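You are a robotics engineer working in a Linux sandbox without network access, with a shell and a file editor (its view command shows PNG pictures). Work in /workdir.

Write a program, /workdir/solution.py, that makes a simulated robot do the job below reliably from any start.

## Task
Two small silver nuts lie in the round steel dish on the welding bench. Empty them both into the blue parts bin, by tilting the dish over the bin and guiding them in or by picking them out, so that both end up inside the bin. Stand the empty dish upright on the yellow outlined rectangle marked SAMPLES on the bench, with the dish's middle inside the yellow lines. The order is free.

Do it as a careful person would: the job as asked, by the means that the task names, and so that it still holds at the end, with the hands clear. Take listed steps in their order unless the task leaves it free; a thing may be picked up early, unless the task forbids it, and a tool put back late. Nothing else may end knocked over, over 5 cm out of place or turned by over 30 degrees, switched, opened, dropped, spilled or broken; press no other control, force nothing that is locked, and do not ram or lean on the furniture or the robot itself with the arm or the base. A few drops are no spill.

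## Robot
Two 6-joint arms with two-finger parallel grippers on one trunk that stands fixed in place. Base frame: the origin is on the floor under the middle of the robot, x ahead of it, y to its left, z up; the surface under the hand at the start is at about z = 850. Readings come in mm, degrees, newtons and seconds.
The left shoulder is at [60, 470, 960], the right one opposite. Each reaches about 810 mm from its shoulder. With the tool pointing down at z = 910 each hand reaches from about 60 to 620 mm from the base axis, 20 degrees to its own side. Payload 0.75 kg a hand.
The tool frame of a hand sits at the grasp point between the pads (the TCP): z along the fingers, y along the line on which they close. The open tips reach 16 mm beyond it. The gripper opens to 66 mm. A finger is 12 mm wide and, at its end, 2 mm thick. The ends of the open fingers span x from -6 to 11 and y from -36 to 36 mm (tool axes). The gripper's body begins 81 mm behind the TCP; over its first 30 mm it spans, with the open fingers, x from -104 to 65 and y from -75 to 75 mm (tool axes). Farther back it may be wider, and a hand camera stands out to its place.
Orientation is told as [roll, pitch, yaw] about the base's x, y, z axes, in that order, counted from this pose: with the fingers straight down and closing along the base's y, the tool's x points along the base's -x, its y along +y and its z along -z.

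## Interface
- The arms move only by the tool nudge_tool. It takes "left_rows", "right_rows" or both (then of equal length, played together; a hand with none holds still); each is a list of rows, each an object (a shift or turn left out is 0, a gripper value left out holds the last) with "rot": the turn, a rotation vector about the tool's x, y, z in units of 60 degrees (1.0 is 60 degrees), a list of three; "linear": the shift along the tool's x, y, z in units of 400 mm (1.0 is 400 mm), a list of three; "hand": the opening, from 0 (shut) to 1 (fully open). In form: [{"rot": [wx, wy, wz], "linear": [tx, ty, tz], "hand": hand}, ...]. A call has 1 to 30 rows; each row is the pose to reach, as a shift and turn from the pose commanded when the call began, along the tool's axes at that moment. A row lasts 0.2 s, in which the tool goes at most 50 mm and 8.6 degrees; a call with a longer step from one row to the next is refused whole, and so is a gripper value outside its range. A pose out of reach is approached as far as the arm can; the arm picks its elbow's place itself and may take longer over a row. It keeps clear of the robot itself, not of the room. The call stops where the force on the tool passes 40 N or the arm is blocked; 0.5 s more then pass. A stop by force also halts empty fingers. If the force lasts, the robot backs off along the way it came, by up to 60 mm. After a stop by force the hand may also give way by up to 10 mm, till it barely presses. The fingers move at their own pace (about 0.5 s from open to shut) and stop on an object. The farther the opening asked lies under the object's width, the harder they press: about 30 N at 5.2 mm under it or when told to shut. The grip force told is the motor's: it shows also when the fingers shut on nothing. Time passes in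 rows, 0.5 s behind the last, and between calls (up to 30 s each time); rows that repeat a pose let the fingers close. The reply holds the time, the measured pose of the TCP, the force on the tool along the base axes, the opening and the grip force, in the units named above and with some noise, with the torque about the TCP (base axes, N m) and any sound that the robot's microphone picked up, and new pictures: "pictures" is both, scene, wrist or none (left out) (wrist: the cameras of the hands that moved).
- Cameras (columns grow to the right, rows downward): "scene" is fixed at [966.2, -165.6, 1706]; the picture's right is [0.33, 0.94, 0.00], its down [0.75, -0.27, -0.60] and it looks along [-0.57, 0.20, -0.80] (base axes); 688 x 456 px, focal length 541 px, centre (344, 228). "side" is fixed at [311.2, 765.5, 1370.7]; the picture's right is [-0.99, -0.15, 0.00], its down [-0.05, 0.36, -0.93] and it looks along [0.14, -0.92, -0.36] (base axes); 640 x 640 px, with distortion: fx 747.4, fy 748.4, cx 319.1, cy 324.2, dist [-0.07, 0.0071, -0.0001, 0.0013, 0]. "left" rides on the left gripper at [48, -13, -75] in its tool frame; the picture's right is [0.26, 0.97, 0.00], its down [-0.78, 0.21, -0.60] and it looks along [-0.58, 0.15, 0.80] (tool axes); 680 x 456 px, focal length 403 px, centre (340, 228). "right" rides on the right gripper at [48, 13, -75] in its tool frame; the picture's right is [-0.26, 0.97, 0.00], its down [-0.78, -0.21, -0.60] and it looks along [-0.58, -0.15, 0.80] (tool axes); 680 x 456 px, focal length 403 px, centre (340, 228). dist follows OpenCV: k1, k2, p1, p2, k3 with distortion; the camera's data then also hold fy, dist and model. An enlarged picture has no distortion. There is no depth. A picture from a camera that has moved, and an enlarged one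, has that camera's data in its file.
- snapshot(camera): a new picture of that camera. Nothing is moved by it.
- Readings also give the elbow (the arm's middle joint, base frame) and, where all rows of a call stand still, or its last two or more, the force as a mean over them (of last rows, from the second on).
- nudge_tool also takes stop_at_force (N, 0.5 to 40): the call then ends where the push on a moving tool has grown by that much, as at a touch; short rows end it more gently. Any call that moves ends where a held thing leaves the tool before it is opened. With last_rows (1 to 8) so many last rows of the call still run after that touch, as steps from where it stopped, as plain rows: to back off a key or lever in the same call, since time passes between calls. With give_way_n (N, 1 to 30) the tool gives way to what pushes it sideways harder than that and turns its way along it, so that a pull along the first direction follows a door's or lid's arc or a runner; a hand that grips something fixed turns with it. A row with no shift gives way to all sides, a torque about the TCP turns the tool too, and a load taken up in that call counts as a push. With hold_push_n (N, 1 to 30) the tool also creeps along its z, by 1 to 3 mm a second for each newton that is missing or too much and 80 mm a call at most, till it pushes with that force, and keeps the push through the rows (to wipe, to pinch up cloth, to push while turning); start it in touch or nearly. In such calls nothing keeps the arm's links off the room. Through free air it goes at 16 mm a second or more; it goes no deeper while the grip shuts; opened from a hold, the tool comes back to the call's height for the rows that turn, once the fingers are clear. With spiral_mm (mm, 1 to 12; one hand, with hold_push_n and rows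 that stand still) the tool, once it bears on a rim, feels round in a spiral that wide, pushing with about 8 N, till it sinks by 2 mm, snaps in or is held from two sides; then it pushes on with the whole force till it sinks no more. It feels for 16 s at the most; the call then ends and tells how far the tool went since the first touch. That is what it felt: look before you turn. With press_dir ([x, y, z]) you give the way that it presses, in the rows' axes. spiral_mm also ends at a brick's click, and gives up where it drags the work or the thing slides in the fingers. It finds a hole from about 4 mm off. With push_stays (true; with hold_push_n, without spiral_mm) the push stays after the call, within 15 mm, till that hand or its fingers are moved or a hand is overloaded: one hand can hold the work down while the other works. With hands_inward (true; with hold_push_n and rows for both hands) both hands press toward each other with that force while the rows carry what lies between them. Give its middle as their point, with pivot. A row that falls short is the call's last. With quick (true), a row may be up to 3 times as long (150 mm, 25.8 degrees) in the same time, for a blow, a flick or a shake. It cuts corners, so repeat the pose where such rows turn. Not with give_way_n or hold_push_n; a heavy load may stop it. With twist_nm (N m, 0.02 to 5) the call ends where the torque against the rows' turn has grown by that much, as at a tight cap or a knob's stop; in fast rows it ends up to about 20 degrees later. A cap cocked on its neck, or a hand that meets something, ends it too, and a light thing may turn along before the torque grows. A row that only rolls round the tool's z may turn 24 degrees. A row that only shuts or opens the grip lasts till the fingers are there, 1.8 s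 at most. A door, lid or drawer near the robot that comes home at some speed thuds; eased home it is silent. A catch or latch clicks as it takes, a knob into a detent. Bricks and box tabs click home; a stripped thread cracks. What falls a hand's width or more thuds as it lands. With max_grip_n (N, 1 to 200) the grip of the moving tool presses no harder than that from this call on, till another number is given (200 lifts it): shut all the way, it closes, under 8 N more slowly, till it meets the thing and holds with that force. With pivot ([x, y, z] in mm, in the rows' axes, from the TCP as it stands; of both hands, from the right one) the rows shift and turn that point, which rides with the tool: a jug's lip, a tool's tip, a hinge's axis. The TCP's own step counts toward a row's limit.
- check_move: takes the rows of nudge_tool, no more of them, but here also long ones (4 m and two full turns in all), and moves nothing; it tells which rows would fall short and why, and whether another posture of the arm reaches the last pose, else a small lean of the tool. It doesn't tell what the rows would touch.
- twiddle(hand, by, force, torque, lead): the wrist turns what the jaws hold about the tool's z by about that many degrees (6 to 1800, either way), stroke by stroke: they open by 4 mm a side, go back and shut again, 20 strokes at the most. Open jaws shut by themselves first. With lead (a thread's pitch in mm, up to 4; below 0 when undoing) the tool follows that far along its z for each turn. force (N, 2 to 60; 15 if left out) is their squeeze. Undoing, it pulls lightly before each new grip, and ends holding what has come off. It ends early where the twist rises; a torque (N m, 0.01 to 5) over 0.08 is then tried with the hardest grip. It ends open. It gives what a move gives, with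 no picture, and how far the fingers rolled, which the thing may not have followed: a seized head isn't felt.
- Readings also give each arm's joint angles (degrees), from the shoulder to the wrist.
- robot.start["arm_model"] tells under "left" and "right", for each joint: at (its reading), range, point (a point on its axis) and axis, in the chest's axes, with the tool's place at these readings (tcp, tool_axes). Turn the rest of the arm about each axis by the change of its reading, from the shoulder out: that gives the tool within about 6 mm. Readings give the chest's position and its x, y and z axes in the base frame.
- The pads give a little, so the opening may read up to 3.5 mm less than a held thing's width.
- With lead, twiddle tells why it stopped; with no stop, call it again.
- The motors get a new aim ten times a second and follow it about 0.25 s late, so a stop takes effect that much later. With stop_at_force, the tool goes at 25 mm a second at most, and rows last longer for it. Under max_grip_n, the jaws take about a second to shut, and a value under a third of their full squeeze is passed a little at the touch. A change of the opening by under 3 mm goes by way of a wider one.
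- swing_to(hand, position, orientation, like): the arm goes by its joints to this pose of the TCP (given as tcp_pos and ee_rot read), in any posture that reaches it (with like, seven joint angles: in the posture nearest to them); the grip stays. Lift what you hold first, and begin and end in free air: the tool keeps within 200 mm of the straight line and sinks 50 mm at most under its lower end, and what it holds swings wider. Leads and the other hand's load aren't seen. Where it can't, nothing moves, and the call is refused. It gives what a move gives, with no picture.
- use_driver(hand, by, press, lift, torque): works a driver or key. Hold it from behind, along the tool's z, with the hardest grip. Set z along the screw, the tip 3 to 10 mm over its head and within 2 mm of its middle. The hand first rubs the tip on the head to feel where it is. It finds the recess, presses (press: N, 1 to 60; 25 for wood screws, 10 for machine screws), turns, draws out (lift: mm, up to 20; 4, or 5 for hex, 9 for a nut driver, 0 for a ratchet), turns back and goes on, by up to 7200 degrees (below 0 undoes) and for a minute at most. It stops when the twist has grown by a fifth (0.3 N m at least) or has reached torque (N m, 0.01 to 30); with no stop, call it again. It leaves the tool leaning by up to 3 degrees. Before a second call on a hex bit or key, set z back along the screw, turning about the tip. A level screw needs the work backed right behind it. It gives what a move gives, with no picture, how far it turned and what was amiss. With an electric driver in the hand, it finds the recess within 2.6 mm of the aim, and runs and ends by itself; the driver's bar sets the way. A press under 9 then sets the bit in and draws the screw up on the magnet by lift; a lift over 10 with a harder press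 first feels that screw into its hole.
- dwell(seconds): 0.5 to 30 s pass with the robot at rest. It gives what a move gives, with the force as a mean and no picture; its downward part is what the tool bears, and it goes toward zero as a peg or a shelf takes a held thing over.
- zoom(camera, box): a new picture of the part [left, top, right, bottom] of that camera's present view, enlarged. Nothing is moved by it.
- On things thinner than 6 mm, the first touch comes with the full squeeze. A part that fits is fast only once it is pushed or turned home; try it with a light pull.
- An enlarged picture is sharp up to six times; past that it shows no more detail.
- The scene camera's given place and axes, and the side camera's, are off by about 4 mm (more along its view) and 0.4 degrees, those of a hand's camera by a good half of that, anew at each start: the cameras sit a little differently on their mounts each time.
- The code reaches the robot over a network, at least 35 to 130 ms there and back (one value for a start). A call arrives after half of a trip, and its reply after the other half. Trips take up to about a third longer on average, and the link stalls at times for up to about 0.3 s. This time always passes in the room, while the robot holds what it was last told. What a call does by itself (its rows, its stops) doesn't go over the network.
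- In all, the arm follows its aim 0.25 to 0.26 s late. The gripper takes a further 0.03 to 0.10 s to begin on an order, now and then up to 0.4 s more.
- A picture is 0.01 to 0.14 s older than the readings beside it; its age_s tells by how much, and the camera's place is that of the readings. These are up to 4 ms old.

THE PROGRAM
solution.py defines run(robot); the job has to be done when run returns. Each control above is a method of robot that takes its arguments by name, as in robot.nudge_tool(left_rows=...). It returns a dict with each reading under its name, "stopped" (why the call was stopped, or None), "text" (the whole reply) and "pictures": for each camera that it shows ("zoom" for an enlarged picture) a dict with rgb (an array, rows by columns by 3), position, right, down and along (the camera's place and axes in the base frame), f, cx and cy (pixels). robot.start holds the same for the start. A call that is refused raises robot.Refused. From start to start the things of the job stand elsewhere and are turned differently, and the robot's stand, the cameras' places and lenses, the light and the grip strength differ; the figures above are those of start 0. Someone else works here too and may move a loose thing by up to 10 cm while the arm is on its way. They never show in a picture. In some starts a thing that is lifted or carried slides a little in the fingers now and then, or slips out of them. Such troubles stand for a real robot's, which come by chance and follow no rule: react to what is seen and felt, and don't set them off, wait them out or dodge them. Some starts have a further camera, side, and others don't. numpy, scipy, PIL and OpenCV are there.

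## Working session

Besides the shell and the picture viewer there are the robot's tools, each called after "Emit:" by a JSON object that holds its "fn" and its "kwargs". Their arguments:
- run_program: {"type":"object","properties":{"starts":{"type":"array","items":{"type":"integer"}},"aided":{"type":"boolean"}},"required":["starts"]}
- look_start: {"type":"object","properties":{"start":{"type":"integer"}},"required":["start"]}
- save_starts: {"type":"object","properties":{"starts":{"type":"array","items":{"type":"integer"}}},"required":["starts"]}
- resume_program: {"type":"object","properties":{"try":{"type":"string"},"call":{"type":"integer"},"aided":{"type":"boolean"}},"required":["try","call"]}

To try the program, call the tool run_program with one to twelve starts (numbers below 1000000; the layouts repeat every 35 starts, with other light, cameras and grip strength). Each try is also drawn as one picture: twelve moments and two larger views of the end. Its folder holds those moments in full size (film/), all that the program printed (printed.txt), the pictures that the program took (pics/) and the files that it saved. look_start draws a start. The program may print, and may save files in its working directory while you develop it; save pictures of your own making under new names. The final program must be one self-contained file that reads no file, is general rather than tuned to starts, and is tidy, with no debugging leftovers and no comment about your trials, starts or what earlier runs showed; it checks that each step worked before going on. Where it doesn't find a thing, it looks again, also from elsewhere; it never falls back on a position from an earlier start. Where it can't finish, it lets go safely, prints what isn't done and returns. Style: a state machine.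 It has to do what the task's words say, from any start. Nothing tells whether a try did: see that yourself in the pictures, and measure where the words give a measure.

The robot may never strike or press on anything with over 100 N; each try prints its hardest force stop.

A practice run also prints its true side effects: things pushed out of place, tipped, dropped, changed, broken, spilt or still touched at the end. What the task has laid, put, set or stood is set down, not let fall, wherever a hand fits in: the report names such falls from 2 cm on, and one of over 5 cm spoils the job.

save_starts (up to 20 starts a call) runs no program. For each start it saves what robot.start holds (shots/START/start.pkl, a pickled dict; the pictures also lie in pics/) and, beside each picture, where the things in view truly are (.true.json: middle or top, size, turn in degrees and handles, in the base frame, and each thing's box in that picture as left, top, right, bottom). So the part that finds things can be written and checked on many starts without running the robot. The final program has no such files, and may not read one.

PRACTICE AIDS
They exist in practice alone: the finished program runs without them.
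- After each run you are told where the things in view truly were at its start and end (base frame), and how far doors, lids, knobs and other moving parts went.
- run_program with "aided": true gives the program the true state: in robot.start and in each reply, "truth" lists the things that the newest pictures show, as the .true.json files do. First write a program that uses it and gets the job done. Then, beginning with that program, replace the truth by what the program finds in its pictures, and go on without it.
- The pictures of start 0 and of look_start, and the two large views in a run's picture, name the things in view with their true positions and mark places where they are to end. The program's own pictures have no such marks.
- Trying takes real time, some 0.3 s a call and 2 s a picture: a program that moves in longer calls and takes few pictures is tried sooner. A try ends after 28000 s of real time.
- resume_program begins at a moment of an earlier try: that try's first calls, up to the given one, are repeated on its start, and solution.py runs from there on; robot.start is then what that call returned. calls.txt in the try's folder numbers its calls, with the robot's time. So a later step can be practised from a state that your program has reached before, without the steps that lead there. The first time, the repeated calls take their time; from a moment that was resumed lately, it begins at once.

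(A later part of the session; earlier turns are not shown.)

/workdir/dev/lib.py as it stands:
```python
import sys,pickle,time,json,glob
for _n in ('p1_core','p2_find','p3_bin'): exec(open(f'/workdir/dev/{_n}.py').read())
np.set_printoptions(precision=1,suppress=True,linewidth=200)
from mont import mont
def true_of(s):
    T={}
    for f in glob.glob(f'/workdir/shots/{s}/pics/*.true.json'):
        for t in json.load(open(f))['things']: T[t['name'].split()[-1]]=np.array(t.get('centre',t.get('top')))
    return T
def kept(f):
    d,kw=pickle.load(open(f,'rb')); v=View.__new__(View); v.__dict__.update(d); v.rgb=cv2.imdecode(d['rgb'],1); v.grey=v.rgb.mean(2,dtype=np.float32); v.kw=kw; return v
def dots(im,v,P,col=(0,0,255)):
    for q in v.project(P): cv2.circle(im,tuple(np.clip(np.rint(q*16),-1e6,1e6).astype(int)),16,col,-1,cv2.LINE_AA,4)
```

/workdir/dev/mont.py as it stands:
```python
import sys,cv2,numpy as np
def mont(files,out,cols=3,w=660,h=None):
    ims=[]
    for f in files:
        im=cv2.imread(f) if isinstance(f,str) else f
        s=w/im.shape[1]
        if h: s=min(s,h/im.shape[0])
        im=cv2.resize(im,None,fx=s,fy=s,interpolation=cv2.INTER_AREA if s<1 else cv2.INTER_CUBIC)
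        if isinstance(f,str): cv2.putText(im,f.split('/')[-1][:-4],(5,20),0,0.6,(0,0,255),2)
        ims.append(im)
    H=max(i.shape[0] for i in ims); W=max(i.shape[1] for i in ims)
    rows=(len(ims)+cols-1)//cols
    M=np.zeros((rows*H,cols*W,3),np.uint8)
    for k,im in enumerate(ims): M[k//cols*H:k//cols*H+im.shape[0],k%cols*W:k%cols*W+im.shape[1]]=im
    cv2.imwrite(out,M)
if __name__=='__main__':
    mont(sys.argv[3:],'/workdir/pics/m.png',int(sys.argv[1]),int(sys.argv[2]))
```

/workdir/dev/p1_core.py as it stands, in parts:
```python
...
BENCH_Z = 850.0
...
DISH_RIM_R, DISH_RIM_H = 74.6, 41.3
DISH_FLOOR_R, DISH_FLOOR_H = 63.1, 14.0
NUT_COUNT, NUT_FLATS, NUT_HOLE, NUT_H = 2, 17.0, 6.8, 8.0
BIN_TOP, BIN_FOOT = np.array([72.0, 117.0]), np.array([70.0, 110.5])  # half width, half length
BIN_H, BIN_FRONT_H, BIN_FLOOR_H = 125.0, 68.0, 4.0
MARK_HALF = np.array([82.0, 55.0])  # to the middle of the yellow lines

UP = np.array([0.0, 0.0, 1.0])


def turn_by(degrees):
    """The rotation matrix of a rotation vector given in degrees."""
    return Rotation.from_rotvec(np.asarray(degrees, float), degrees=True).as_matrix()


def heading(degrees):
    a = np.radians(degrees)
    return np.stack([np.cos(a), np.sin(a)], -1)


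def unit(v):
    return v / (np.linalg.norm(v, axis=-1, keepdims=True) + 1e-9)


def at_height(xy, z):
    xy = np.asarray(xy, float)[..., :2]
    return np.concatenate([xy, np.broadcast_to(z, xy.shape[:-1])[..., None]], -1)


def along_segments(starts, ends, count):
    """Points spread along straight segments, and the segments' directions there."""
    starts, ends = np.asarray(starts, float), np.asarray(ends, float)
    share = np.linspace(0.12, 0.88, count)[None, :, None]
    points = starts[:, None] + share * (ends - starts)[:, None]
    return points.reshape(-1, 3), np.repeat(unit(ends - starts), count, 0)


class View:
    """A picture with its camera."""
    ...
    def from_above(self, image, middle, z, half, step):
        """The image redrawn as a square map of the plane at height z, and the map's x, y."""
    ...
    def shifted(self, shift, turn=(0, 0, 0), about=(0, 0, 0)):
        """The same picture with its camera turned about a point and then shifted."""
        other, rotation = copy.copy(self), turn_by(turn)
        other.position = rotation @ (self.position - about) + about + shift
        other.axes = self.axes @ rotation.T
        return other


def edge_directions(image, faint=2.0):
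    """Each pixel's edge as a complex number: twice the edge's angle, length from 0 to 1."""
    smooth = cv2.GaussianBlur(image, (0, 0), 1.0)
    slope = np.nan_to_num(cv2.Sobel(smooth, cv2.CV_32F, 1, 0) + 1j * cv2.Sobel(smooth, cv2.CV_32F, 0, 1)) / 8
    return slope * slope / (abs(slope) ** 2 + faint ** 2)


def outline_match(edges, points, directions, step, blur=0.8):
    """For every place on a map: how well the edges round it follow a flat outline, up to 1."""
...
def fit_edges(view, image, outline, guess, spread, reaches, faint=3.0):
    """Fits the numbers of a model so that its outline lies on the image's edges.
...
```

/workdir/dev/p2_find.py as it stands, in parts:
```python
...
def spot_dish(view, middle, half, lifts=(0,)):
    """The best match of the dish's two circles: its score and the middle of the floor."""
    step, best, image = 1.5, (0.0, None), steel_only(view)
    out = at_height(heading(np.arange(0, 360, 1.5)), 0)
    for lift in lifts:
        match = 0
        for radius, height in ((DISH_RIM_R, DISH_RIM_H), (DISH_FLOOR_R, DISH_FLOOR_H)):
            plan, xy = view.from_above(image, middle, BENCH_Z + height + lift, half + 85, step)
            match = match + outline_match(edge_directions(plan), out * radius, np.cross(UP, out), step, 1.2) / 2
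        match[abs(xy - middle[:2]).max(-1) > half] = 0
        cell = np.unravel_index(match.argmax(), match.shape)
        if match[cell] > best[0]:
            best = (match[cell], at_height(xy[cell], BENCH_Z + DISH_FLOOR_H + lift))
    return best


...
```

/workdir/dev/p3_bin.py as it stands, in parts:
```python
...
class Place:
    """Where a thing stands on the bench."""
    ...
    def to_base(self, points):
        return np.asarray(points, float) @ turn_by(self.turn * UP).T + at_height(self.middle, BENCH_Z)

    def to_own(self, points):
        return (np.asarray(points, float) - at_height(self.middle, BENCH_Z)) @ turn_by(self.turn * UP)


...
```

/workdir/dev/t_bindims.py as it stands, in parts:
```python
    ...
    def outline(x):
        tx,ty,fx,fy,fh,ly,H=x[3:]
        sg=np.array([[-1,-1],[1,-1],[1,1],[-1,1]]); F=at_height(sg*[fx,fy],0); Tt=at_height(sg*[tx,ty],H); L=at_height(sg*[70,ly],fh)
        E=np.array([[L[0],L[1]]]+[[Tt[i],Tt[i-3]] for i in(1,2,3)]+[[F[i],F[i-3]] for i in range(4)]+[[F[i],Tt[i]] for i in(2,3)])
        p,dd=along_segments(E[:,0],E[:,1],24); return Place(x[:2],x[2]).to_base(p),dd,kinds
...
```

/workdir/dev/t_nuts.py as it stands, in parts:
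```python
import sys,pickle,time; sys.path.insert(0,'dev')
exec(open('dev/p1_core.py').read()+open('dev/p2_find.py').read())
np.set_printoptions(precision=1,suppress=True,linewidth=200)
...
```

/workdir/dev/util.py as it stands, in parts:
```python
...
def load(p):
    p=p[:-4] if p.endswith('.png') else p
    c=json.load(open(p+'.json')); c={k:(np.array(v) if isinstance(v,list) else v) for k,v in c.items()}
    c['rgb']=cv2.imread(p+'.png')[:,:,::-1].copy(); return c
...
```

```bash
cd /workdir && cp -r dev dev_old && python3 - <<'E'
import re
s=open('dev/p1_core.py').read()
s=s.replace('''BIN_H, BIN_FRONT_H''','''BIN_INSIDE = np.array([66.0, 104.0])
BIN_H, BIN_FRONT_H''')
s=s.replace('''UP = np.array([0.0, 0.0, 1.0])
''','''DISH_FLOOR_Z, BIN_FLOOR_Z = BENCH_Z + DISH_FLOOR_H, BENCH_Z + BIN_FLOOR_H
TRAVEL_Z = BENCH_Z + BIN_H + 45  # fingertips at this height pass over everything

UP = np.array([0.0, 0.0, 1.0])


# ---------------------------------------------------------------- geometry and pictures
''')
s=s.replace('''def along_segments(''','''def apart(a, b):
    """The distance on the bench between points."""
    return np.linalg.norm(np.asarray(a)[..., :2] - np.asarray(b)[..., :2], axis=-1)


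def combinations(*choices):
    """Every way to take one value from each list, as one array for each list."""
    return [grid.ravel().astype(float) for grid in np.meshgrid(*choices)]


def along_segments(''')
open('dev/p1_core.py','w').write(s)
E
cat > dev/p4_arm.py <<'E'


# ---------------------------------------------------------------- the arms
# A pose is six numbers: the TCP's x, y, z, a lean about the base's x and y, and a yaw.

TOOL_DOWN = np.diag([-1.0, 1.0, -1.0])
FINGERTIPS = np.array([3.0, 0.0, 16.0])  # the point between the fingers' ends, in the tool's axes
CAMERA, CAMERA_SIGHT = np.array([48.0, 0.0, -75.0]), np.array([-0.48, 0.0, 1.0])
FULL_OPENING = 66.0
WRIST_TO_TCP, WRIST_REACH, WRIST_ROLL = 200.0, 592.0, 160.0


class Blocked(Exception):
    """A move was stopped on its way, or can't be made."""


def rotation_of(pose):
    pose = np.asarray(pose, float)
    return turn_by(at_height(pose[..., 3:5], 0)) @ turn_by(pose[..., 5:] * UP) @ TOOL_DOWN


def pose_of(position, rotation, near_yaw):
    axis = np.cross(UP, -rotation[:, 2])
    lean = unit(axis) * np.degrees(np.arctan2(np.linalg.norm(axis), -rotation[2, 2]))
    upright = turn_by(-lean) @ rotation @ TOOL_DOWN
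    yaw = np.degrees(np.arctan2(upright[1, 0], upright[0, 0]))
    return np.r_[position, lean[:2], near_yaw + (yaw - near_yaw + 180) % 360 - 180]


def tips_at(point, lean, yaw):
    """The pose that puts the fingertips at a point."""
    pose = np.concatenate([point, lean, np.asarray(yaw)[..., None]], -1)
    pose[..., :3] -= rotation_of(pose) @ FINGERTIPS
    return pose


def tips_of(pose):
    return pose[..., :3] + rotation_of(pose) @ FINGERTIPS


def raised(pose, mm):
    return pose + np.asarray(mm)[..., None] * [0, 0, 1, 0, 0, 0]


def tips_raised_to(pose, z):
    return raised(pose, z - tips_of(pose)[2])


def backed_off(pose, mm):
    """The pose drawn back along the fingers."""
    return np.r_[pose[:3] - mm * rotation_of(pose)[:, 2], pose[3:]]


def finger_outline(opening):
    """The edges of the two fingers' ends as the hand's camera sees them, in the tool's axes."""
    y = opening / 2
    starts = np.array([[-1.8, y, 16], [8.0, y + 2, 16], [-1.8, y, 16]])
    ends = np.array([[8.0, y, 16], [10.8, y + 8.2, 2], [-6.7, y + 1.3, 2]])
    mirror = np.array([1, -1, 1])
    return along_segments(np.vstack([starts, starts * mirror]), np.vstack([ends, ends * mirror]), 10)


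class Arm:
    """One arm. Poses are true ones: the readings plus the error that its camera has shown."""

    def __init__(self, robot, side):
        self.robot, self.side, self.reply = robot, side, robot.start
        self.shoulder = np.array(robot.start["chest position"]) + robot.start["arm_model"][side]["point"][1]
        self.aim = np.zeros(6)
        self.aim = self.reading()
        self.error = np.zeros(6)
        self.mount_shift = None

    def reading(self):
        rotation = Rotation.from_euler("xyz", self.reply[self.side + "_ee_rot"], degrees=True).as_matrix()
        return pose_of(self.reply[self.side + "_tcp_pos"], rotation @ TOOL_DOWN, self.aim[5])

    @property
    def pose(self):
        return self.reading() + self.error

    @property
    def goal(self):
        return self.aim + self.error

    @property
    def lag(self):
        """How far the soft joints have left the tool from its aim."""
        return self.reading() - self.aim

    @property
    def opening(self):
        return self.reply[self.side + "_opening"]

    def facing(self, point):
        """The heading from the shoulder to a point."""
        offset = np.asarray(point)[..., :2] - self.shoulder[:2]
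        return np.degrees(np.arctan2(offset[..., 1], offset[..., 0]))

    def stretch(self, pose):
        """The distance from the shoulder to the wrist at a pose."""
        pose = np.asarray(pose) - self.error
        return np.linalg.norm(pose[..., :3] - WRIST_TO_TCP * rotation_of(pose)[..., 2] - self.shoulder, axis=-1)

    def reaches(self, pose, spare=0.0):
        return (self.stretch(pose) <= WRIST_REACH - spare) & (abs(pose[..., 5] - self.facing(pose)) <= WRIST_ROLL)

    def within_reach(self, pose, reach=WRIST_REACH):
        """The pose, leant toward the shoulder about the fingertips as far as the reach needs."""
        tips, lean = tips_of(pose), heading(self.facing(pose) - 90)
        for degrees in np.arange(0, 60, 0.5):
            leant = tips_at(tips, pose[3:5] + degrees * lean, pose[5])
            if self.stretch(leant) <= reach:
                return leant
        raise Blocked("the place is out of reach")

    def move(self, *poses, opening=None, speed=150.0):
        """Goes through the poses, easing into each, and leaning where the reach needs it."""
        path, last = [], self.goal
        for pose in poses:
            change = pose - last
            seconds = max(np.linalg.norm(change[:3]) / speed, np.linalg.norm(change[3:]) / 25, 0.4)
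            count = int(np.ceil(seconds / 0.2))
            share = np.arange(1, count + 1) / count
            path += [last + s * s * (3 - 2 * s) * change for s in share]
            last = pose
        path = [self.within_reach(pose, WRIST_REACH + 6) - self.error for pose in path]
        path.append(path[-1])
        for first in range(0, len(path), 30):
            self.send(path[first:first + 30], opening)

    def grip(self, opening):
        self.send([self.aim] * 3, opening)

    def send(self, aims, opening):
        start = rotation_of(self.aim)
        rows = [{"linear": (start.T @ (aim[:3] - self.aim[:3]) / 400).tolist(),
                 "rot": (Rotation.from_matrix(start.T @ rotation_of(aim)).as_rotvec(degrees=True) / 60).tolist()}
                for aim in aims]
        if opening is not None:
            rows[0]["hand"] = min(opening / FULL_OPENING, 1.0)
        try:
            self.reply = self.robot.nudge_tool(**{self.side + "_rows": rows})
        except self.robot.Refused as refusal:
            raise Blocked(str(refusal)) from refusal
        if self.reply["stopped"]:
            self.aim = self.reading()
            raise Blocked(self.reply["stopped"])
        self.aim = aims[-1]

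    def rise(self):
        """Goes straight up to travel height."""
        if tips_of(self.goal)[2] < TRAVEL_Z - 15:
            self.move(self.within_reach(tips_raised_to(self.goal, TRAVEL_Z)))

    def travel(self, pose, opening=None):
        self.rise()
        self.move(self.within_reach(pose), opening=opening)

    def park(self):
        side = np.sign(self.shoulder[1])
        rest = np.array([300, 350 * side, TRAVEL_Z + 90, 0, 0, np.clip(self.goal[5], -100, 100)])
        if apart(self.goal, rest) > 60 and side * self.goal[1] < 350:
            self.travel(rest)

    def settle_at(self, pose, steps=(20, 10, 0)):
        """Comes down to a pose in steps, each making up for the lag of the one before."""
        for height in steps:
            self.move(raised(pose, height) - self.lag, speed=30)

    def touch_down(self, pose, above=12):
        """Comes down to a pose, and on past it till the hand or its load bears. Tells whether it did."""
        self.settle_at(pose, (above + 8, above))
        free = self.lag[2]
        for height in np.arange(above - 6, -25, -4):
            self.move(raised(pose - self.lag, height + self.lag[2] - free), speed=25)
            if self.lag[2] > free + 3.5:
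                return True
            free = min(free, self.lag[2] + 1)
        return False

    def viewpoint(self, point, yaw):
        """The pose at travel height from which the camera sees a point between the fingers, or None."""
        for degrees in range(0, 50, 2):
            pose = np.r_[point, degrees * heading(self.facing(point) - 90), yaw]
            sight = rotation_of(pose) @ CAMERA_SIGHT
            pose[:3] -= rotation_of(pose) @ CAMERA
            pose[:3] += sight * (TRAVEL_Z - 10 - tips_of(pose)[2]) / sight[2]
            if self.reaches(pose):
                return pose
        return None

    def look(self):
        """The hand camera's picture, placed where the hand truly is."""
        view = View(self.robot.snapshot(camera=self.side)["pictures"][self.side])
        read, true = self.reading(), self.pose
        view.position = rotation_of(read).T @ (view.position - read[:3])
        view.axes = view.axes @ rotation_of(read)
        if self.mount_shift is None and self.opening > FULL_OPENING - 2:
            self.find_mount(view)
        if self.mount_shift is not None:
            view.position = view.position + self.mount_shift
        view.position = true[:3] + rotation_of(true) @ view.position
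        view.axes = view.axes @ rotation_of(true).T
        return view

    def find_mount(self, view):
        """Measures on the fingers' ends how the camera sits on its mount (view in the tool's axes)."""
        points, directions = finger_outline(self.opening)
        shift, share = fit_edges(view, 60 * np.log(view.grey + 20),
                                 lambda x: (points - x, directions, np.ones(len(points))),
                                 np.zeros(3), np.full(3, 3.0), (6, 4, 2, 1))
        if share > 0.8:
            self.mount_shift = shift

    def correct(self, view, seen, tilt, true):
        """Learns the hand's error from a level thing that seemed to be elsewhere and tilted.

        Returns the view as it truly was.
        """
        hand = self.pose[:3]
        shift = true - (turn_by([*-tilt, 0]) @ (seen - hand) + hand)
        self.error += np.r_[shift, -tilt, 0]
        return view.shifted(shift, [*-tilt, 0], hand)
E
cat > dev/p5_plan.py <<'E'


# ---------------------------------------------------------------- planning

PICK_OPENING, RELEASE_OPENING, DISH_OPENING = 34.0, 28.0, 36.0
DISH_WALL_LEAN, DISH_GRIP_R, DISH_GRIP_H = 22.0, 65.5, 20.0
HAND_BOXES = [((-17, -75, -100), (22, 75, -81)), ((-31, -40, -100), (36, 40, -92)),
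              ((-104, -22, -140), (-58, 22, -96)), ((44, -25, -92), (68, 25, -68))]


def hand_points(opening):
    """Points on the edges of the fingers, the gripper's body and its cameras, in the tool's axes."""
    back, x, y, outer = combinations(np.arange(0, 97, 6), (-1, 0, 1), (-1, 1), (0, 1))
    thickness = 2 + 0.36 * np.minimum(back, 55)
    width = 5 + 0.4 * np.minimum(back, 55)
    parts = [FINGERTIPS + np.c_[x * width, y * (opening / 2 + outer * thickness), -back]]
    for low, high in HAND_BOXES:
        grid = np.transpose(combinations(*[np.linspace(a, b, (b - a) // 14 + 2) for a, b in zip(low, high)]))
        parts.append(grid[((grid == low) | (grid == high)).sum(1) >= 2])
    return np.vstack(parts)


def gap_to_bin(place, points):
    """The distance on the bench from points to the bin's outline."""
    return np.linalg.norm(np.maximum(abs(place.to_own(at_height(points, 0))[..., :2]) - BIN_TOP, 0), axis=-1)


@dataclass
class Obstacles:
    """What the hand has to keep clear of."""
    bin: Place
    dish: np.ndarray = None
    nuts: tuple = ()

    def top_near(self, points, margin):
        """The height of the highest thing within a margin of each point."""
        own = self.bin.to_own(points)
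        size = abs(own[..., :2])
        wall = ((size - BIN_TOP).max(-1) < margin) & ((size - BIN_INSIDE).max(-1) > -margin)
        front = (own[..., 1] < 0) & (size[..., 0] < BIN_INSIDE[0] - 6 - margin)
        top = np.where(wall, BENCH_Z + np.where(front, BIN_FRONT_H, BIN_H), 0)
        if self.dish is not None:
            out = apart(points, self.dish)
            slope = np.interp(out + margin, (DISH_FLOOR_R, DISH_RIM_R), (DISH_FLOOR_H, DISH_RIM_H))
            wall = (out + margin > DISH_FLOOR_R) & (out - margin < DISH_RIM_R + 1)
            top = np.maximum(top, wall * (BENCH_Z + slope))
        for nut in self.nuts:
            top = np.maximum(top, (apart(points, nut) < 0.6 * NUT_FLATS + margin) * nut[2])
        return top

    def overlap(self, poses, opening, caution=1.0):
        """How far the hand has to be raised from each pose to be clear; below zero it is clear."""
        points = hand_points(opening)
        margin = np.asarray(caution)[..., None] * (3 + 0.07 * (FINGERTIPS[2] - points[:, 2]))
        placed = poses[:, None, :3] + points @ rotation_of(poses).transpose(0, 2, 1)
        return (self.top_near(placed, margin) + margin - placed[..., 2]).max(1)


def plan_pick(arm, nut, obstacles, liked_yaw):
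    """The most upright and best cleared pose that has the fingertips round a nut, or None."""
    yaw, pitch, roll, slide, caution = combinations(
        nut.turn % 10 + np.arange(-270, 270, 10), np.arange(-48, 49, 4), (-15, -10, -5, 0, 5, 10, 15),
        (-4, 0, 4), (0.5, 1.0, 1.7))
    askew = abs((yaw + 90 - nut.turn + nut.repeat / 2) % nut.repeat - nut.repeat / 2)
    cost = (0.6 * abs(pitch) + 2 * abs(roll) + 1.5 * askew + 4 * abs(slide) + 40 / caution
            + 0.05 * abs(yaw - liked_yaw))
    lean = pitch[:, None] * heading(yaw + 90) + roll[:, None] * heading(yaw)
    poses = tips_at(at_height(nut.middle[:2] + slide[:, None] * heading(yaw), nut.floor_z), lean, yaw)
    usable = np.flatnonzero(arm.reaches(poses, spare=6))
    for batch in np.array_split(usable[np.argsort(cost[usable])], len(usable) // 200 + 1):
        if len(batch):
            clear = obstacles.overlap(poses[batch], PICK_OPENING, caution[batch]) < 0
            if clear.any():
                return poses[batch[clear.argmax()]]
    return None


def plan_release(arm, place, taken, caution, yaws=None):
    """The lowest pose over the bin's floor that keeps the hand clear of the walls, or None."""
    x, y, lean, swing, yaw = combinations(
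        np.arange(-30, 31, 10), np.arange(-60, 61, 15), np.arange(0, 56, 3), np.arange(-45, 46, 15),
        place.turn % 180 + np.array([-360, -180, 0, 180]) if yaws is None else yaws)
    tips = place.to_base(at_height(np.c_[x, y], BIN_H / 2))
    poses = tips_at(tips, lean[:, None] * heading(arm.facing(place.middle) - 90 + swing), yaw)
    needed = (lean == 0) | ~arm.reaches(poses, spare=16)
    poses = poses[(arm.stretch(poses) <= WRIST_REACH) & needed & (abs(yaw - arm.facing(place.middle)) < WRIST_ROLL)]
    if not len(poses):
        return None
    lowest = BIN_FLOOR_Z + 12 - tips_of(poses)[:, 2]
    poses = raised(poses, np.maximum(Obstacles(place).overlap(poses, RELEASE_OPENING, caution), lowest))
    tips = tips_of(poses)
    cost = tips[:, 2] + 0.04 * apart(tips, place.middle) + 0.1 * np.linalg.norm(poses[:, 3:5], axis=1)
    for spot in taken:
        cost += 0.5 * np.maximum(30 - apart(tips, spot), 0)
    cost[~arm.reaches(poses, spare=-3) | (tips[:, 2] > BENCH_Z + BIN_H)] = np.inf
    return poses[cost.argmin()] if np.isfinite(cost.min()) else None


def plan_spot(mark, bin_place):
    """Where the dish is to stand: near the rectangle's middle and away from the bin."""
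    spots = mark.to_base(at_height(np.transpose(combinations(*[np.arange(-half + 17, half - 16, 2) for half in MARK_HALF])), 0))
    crowding = np.maximum(DISH_RIM_R + 25 - gap_to_bin(bin_place, spots), 0)
    return spots[(apart(spots, mark.middle) + 4 * crowding).argmin(), :2]


def plan_route(start, end, bin_place):
    """Places for the dish's middle on a short way round the bin, with one bend half way."""
    bends = (start[:2] + end) / 2 + np.transpose(combinations(*[np.arange(-240, 241, 10)] * 2))
    routes = np.concatenate([np.linspace(start[:2], bends, 12, False), np.linspace(bends, end, 13)]).swapaxes(0, 1)
    gaps = gap_to_bin(bin_place, routes) - DISH_RIM_R
    wanted = np.minimum(gaps[:, :1] + 0.2 * apart(routes, start), gaps[:, -1:] + 0.2 * apart(routes, end))
    crowding = np.maximum(np.minimum(wanted, 40) - gaps, 0).max(1)
    first, second = apart(bends, start), apart(bends, end)
    return routes[(first + second + 0.02 * abs(first - second) + 20 * crowding).argmin()]


@dataclass
class DishGrip:
    """A way to hold the dish by its wall."""
    arm: Arm
    swing: float  # from the side that is nearest to the shoulder
    roll: float

    def poses(self, middles):
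        """The hand's poses for a dish that stands on the bench at these places."""
        inward = self.arm.facing(middles) + self.swing
        tips = at_height(middles[..., :2] - DISH_GRIP_R * heading(inward), BENCH_Z + DISH_GRIP_H)
        return tips_at(tips, DISH_WALL_LEAN * heading(inward - 90), inward + self.roll)

    def usable_part(self, route, bin_place):
        """The route as far as the arm reaches and keeps clear of the bin."""
        poses = self.poses(route)
        fine = self.arm.reaches(raised(poses, 30), spare=-4) & (Obstacles(bin_place).overlap(poses, DISH_OPENING, 1.5) < 0)
        return route[:np.r_[fine, False].argmin()]


def plan_dish_grip(arms, route, bin_place):
    """The grip that takes the dish farthest along its route, or None."""
    grips = [DishGrip(arm, swing, roll) for swing in (0, -20, 20, -40, 40, -60, 60) for roll in (-90, 90) for arm in arms]
    best = max(grips, key=lambda grip: len(grip.usable_part(route, bin_place)))
    return best if len(best.usable_part(route, bin_place)) > 1 else None
E
```

```text
(no output)
```

```bash
cd /workdir && python3 - <<'E'
s=open('dev/p2_find.py').read()
i=s.index('@dataclass\nclass Nut')
s=s[:i]+'''@dataclass
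class Nut:
    middle: np.ndarray
    turn: float  # the heading that one of its flats faces, or of its hole where it stands on edge
    on_edge: bool
    score: float = 0.0

    @property
    def repeat(self):
        """After how many degrees it looks the same."""
        return 180 if self.on_edge else 60

    @property
    def half_height(self):
        return (NUT_FLATS if self.on_edge else NUT_H) / 2

    @property
    def floor_z(self):
        return self.middle[2] - self.half_height

    def outline(self, camera, count=8):
        """Its edges, their directions, and whether they show from the camera."""
        rotation = turn_by(self.turn * UP) @ turn_by([0, 90 * self.on_edge, 0])
        eye = unit(camera - self.middle) @ rotation
        corners = at_height(heading(30 + 60 * np.arange(7)), 0) / np.sqrt(3)
        outer, hole, front = corners * NUT_FLATS, corners * NUT_HOLE, np.copysign(NUT_H / 2, eye[2]) * UP
        flats, face = heading(60 + 60 * np.arange(6)) @ eye[:2] > 0.14, np.full(6, abs(eye[2]) > 0.2)
        starts = np.vstack([outer[:-1] + front, hole[:-1] + front, outer[:-1] - front, outer[:-1] - front])
        ends = np.vstack([outer[1:] + front, hole[1:] + front, outer[1:] - front, outer[:-1] + front])
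        shows = np.r_[face | flats, face, flats, (flats | np.roll(flats, 1)) & self.on_edge]
        points, directions = along_segments(starts, ends, count)
        return points @ rotation.T + self.middle, directions @ rotation.T, np.repeat(shows.astype(int), count)


def spot_nuts(view, image, floor_point, half, on_edge=False):
    """The places round a point of a level floor that look most like a nut, the best first."""
    step = 0.45
    kind = Nut(floor_point, 0, on_edge)
    middle = floor_point + kind.half_height * UP
    plan, xy = view.from_above(image, middle, middle[2], half + 16, step)
    edges = edge_directions(plan, 1.5)
    sight = view.position - middle
    onto_plan = np.eye(3) - np.outer(UP, sight / sight[2])
    turns, matches = np.arange(0, kind.repeat, 10.0), []
    for turn in turns:
        points, directions, shows = Nut(middle, turn, on_edge).outline(view.position, 16)
        matches.append(outline_match(edges, (points - middle)[shows > 0] @ onto_plan,
                                     unit(directions[shows > 0] @ onto_plan), step, 1.0))
    match = np.max(matches, 0) * (apart(xy, middle) <= half)
    nuts = []
    while len(nuts) < 4 and match.max() > 0.05:
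        cell = np.unravel_index(match.argmax(), match.shape)
        turn = turns[np.argmax([one[cell] for one in matches])]
        nuts.append(Nut(at_height(xy[cell], middle[2]), turn, on_edge, float(match[cell])))
        match[apart(xy, xy[cell]) < NUT_FLATS - 2] = 0
    return nuts


def fit_nut(view, nut):
    """The nut placed exactly on its edges, and the share of them that were found."""
    shows = nut.outline(view.position)[2]

    def placed(x):
        return Nut(at_height(x[:2], nut.middle[2]), x[2], nut.on_edge, nut.score)

    numbers, share = fit_edges(view, view.grey, lambda x: (*placed(x).outline(view.position)[:2], shows),
                               [*nut.middle[:2], nut.turn], np.array([5, 5, 10]), (1.0, 0.6), faint=2.0)
    return placed(numbers), share
'''
s=s.replace('BENCH_Z + DISH_FLOOR_H + lift','DISH_FLOOR_Z + lift')
open('dev/p2_find.py','w').write(s)
E
cat > dev/t_plan.py <<'E'
from lib import *
for _n in ('p4_arm','p5_plan'): exec(open(f'/workdir/dev/{_n}.py').read())
class R: start=pickle.load(open('/workdir/shots/0/start.pkl','rb'))
L,Rr=Arm(R,'left'),Arm(R,'right')
print(len(hand_points(30)))
for d in [(390,10),(390,60),(390,110),(440,10),(440,60),(440,110)]:
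    d=np.array(d,float); b=Place(d+[180,40],0.); mark=Place(d+[140,-220],90.)
    N=[Nut(np.r_[d+[0,dy],868],0.,False) for dy in(-25,20)]
    t=time.time()
    for i in (0,1):
        p=plan_pick(L,N[i],Obstacles(b,d,[N[1-i].middle+4*UP]),-120); print(' pick',p)
    t1=time.time()
    for c in (1.0,1.3):
        p=plan_release(L,b,[],c); print(' rel',c,b.to_own(tips_of(p)),p[3:],L.stretch(p).round())
    t2=time.time()
    s=plan_spot(mark,b); r=plan_route(d,s,b); g=plan_dish_grip([Rr,L],r,b)
    print(d,'spot',s-mark.middle,'bend',r[12],(gap_to_bin(b,r)-75).min().round(),g.arm.side,g.swing,g.roll,len(g.usable_part(r,b)),'%.1f %.1f %.1f'%(t1-t,t2-t1,time.time()-t2), L.viewpoint(at_height(d,864),-90),Rr.viewpoint(at_height(d,864),Rr.facing(d)-90))
E
cd dev && python3 t_plan.py
```

```text
380
 pick [390.  -15.7 880.3  -8.   -0.  -90. ]
 pick [390.  27. 880.   0.   0. -90.]
 rel 1.0 [10.  60.  52.4] [   2.3  -23.9 -180. ] 583.0
 rel 1.3 [ 0. 45. 59.] [  -7.5  -16.4 -180. ] 586.0
[390.  10.] spot [ 0. -1.] bend [ 360.  -130.5] 33.0 right 0 -90 25 0.3 0.3 0.1 [ 390.    75.8 1026.    -0.    -0.   -90. ] [ 318.8   24.4 1025.8    8.2   -5.7  -34.5]
 pick [390.  32. 880.   0.   0. -90.]
 pick [ 387.4   78.5  880.     0.    -0.  -150. ]
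 rel 1.0 [-10.   60.   40.9] [   1.4   -8.9 -180. ] 579.0
 rel 1.3 [-10.   45.   46.2] [  -0.9   -9.  -180. ] 583.0
[390.  60.] spot [ 0. -1.] bend [360.  -80.5] 33.0 right 0 -90 25 0.2 0.3 0.1 [ 390.   125.8 1026.    -0.    -0.   -90. ] [ 307.3   57.  1025.4   13.6   -8.5  -31.9]
 pick [390.  82. 880.   0.   0. -90.]
 pick [390. 127. 880.   0.   0. -90.]
 rel 1.0 [-20.   15.   29.6] [  -0.1   -3.  -180. ] 581.0
 rel 1.3 [-20.   15.   32.7] [  -0.1   -3.  -180. ] 581.0
[390. 110.] spot [ 0. -1.] bend [360.  -30.5] 33.0 right 0 -90 25 0.2 0.2 0.1 [ 390.   175.8 1026.    -0.    -0.   -90. ] [ 295.9   88.8 1024.8   19.1  -10.9  -29.6]
 pick [440.  -13.5 880.2 -16.   -0.  -90. ]
 pick [440.   28.1 880.2  -4.   -0.  -90. ]
 rel 1.0 [10.  45.  75.6] [ -11.2  -27.8 -180. ] 594.0
 rel 1.3 [30.  45.  80.5] [  -4.7  -38.7 -180. ] 593.0
[440.  10.] spot [ 0. -1.] bend [ 410.  -130.5] 33.0 right 0 -90 25 0.2 0.2 0.1 [ 432.7   86.6 1026.1   -3.1   -2.5  -90. ] [ 361.8   20.6 1025.5   11.    -8.7  -38.4]
 pick [440.   33.1 880.2  -4.   -0.  -90. ]
 pick [440.  77. 880.   0.   0. -90.]
 rel 1.0 [ 0.  45.  58.3] [  -6.6  -19.9 -180. ] 589.0
 rel 1.3 [10. 45. 65.] [  -7.6  -22.8 -180. ] 588.0
[440.  60.] spot [ 0. -1.] bend [410.  -80.5] 33.0 right 0 -90 25 0.2 0.3 0.1 [ 440.   125.8 1026.    -0.    -0.   -90. ] [ 348.8   53.3 1025.    16.3  -11.7  -35.6]
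 pick [ 437.4   83.5  880.     0.    -0.  -150. ]
 pick [ 437.4  128.5  880.     0.    -0.  -150. ]
 rel 1.0 [ 0.  60.  46.2] [   4.7  -17.4 -180. ] 583.0
 rel 1.3 [-10.   45.   54.2] [  -6.   -10.4 -180. ] 588.0
[440. 110.] spot [ 0. -1.] bend [410.  -30.5] 33.0 right 0 -90 25 0.2 0.2 0.0 [ 440.   175.8 1026.    -0.    -0.   -90. ] [ 335.5   84.9 1024.4   21.7  -14.2  -33.2]
```

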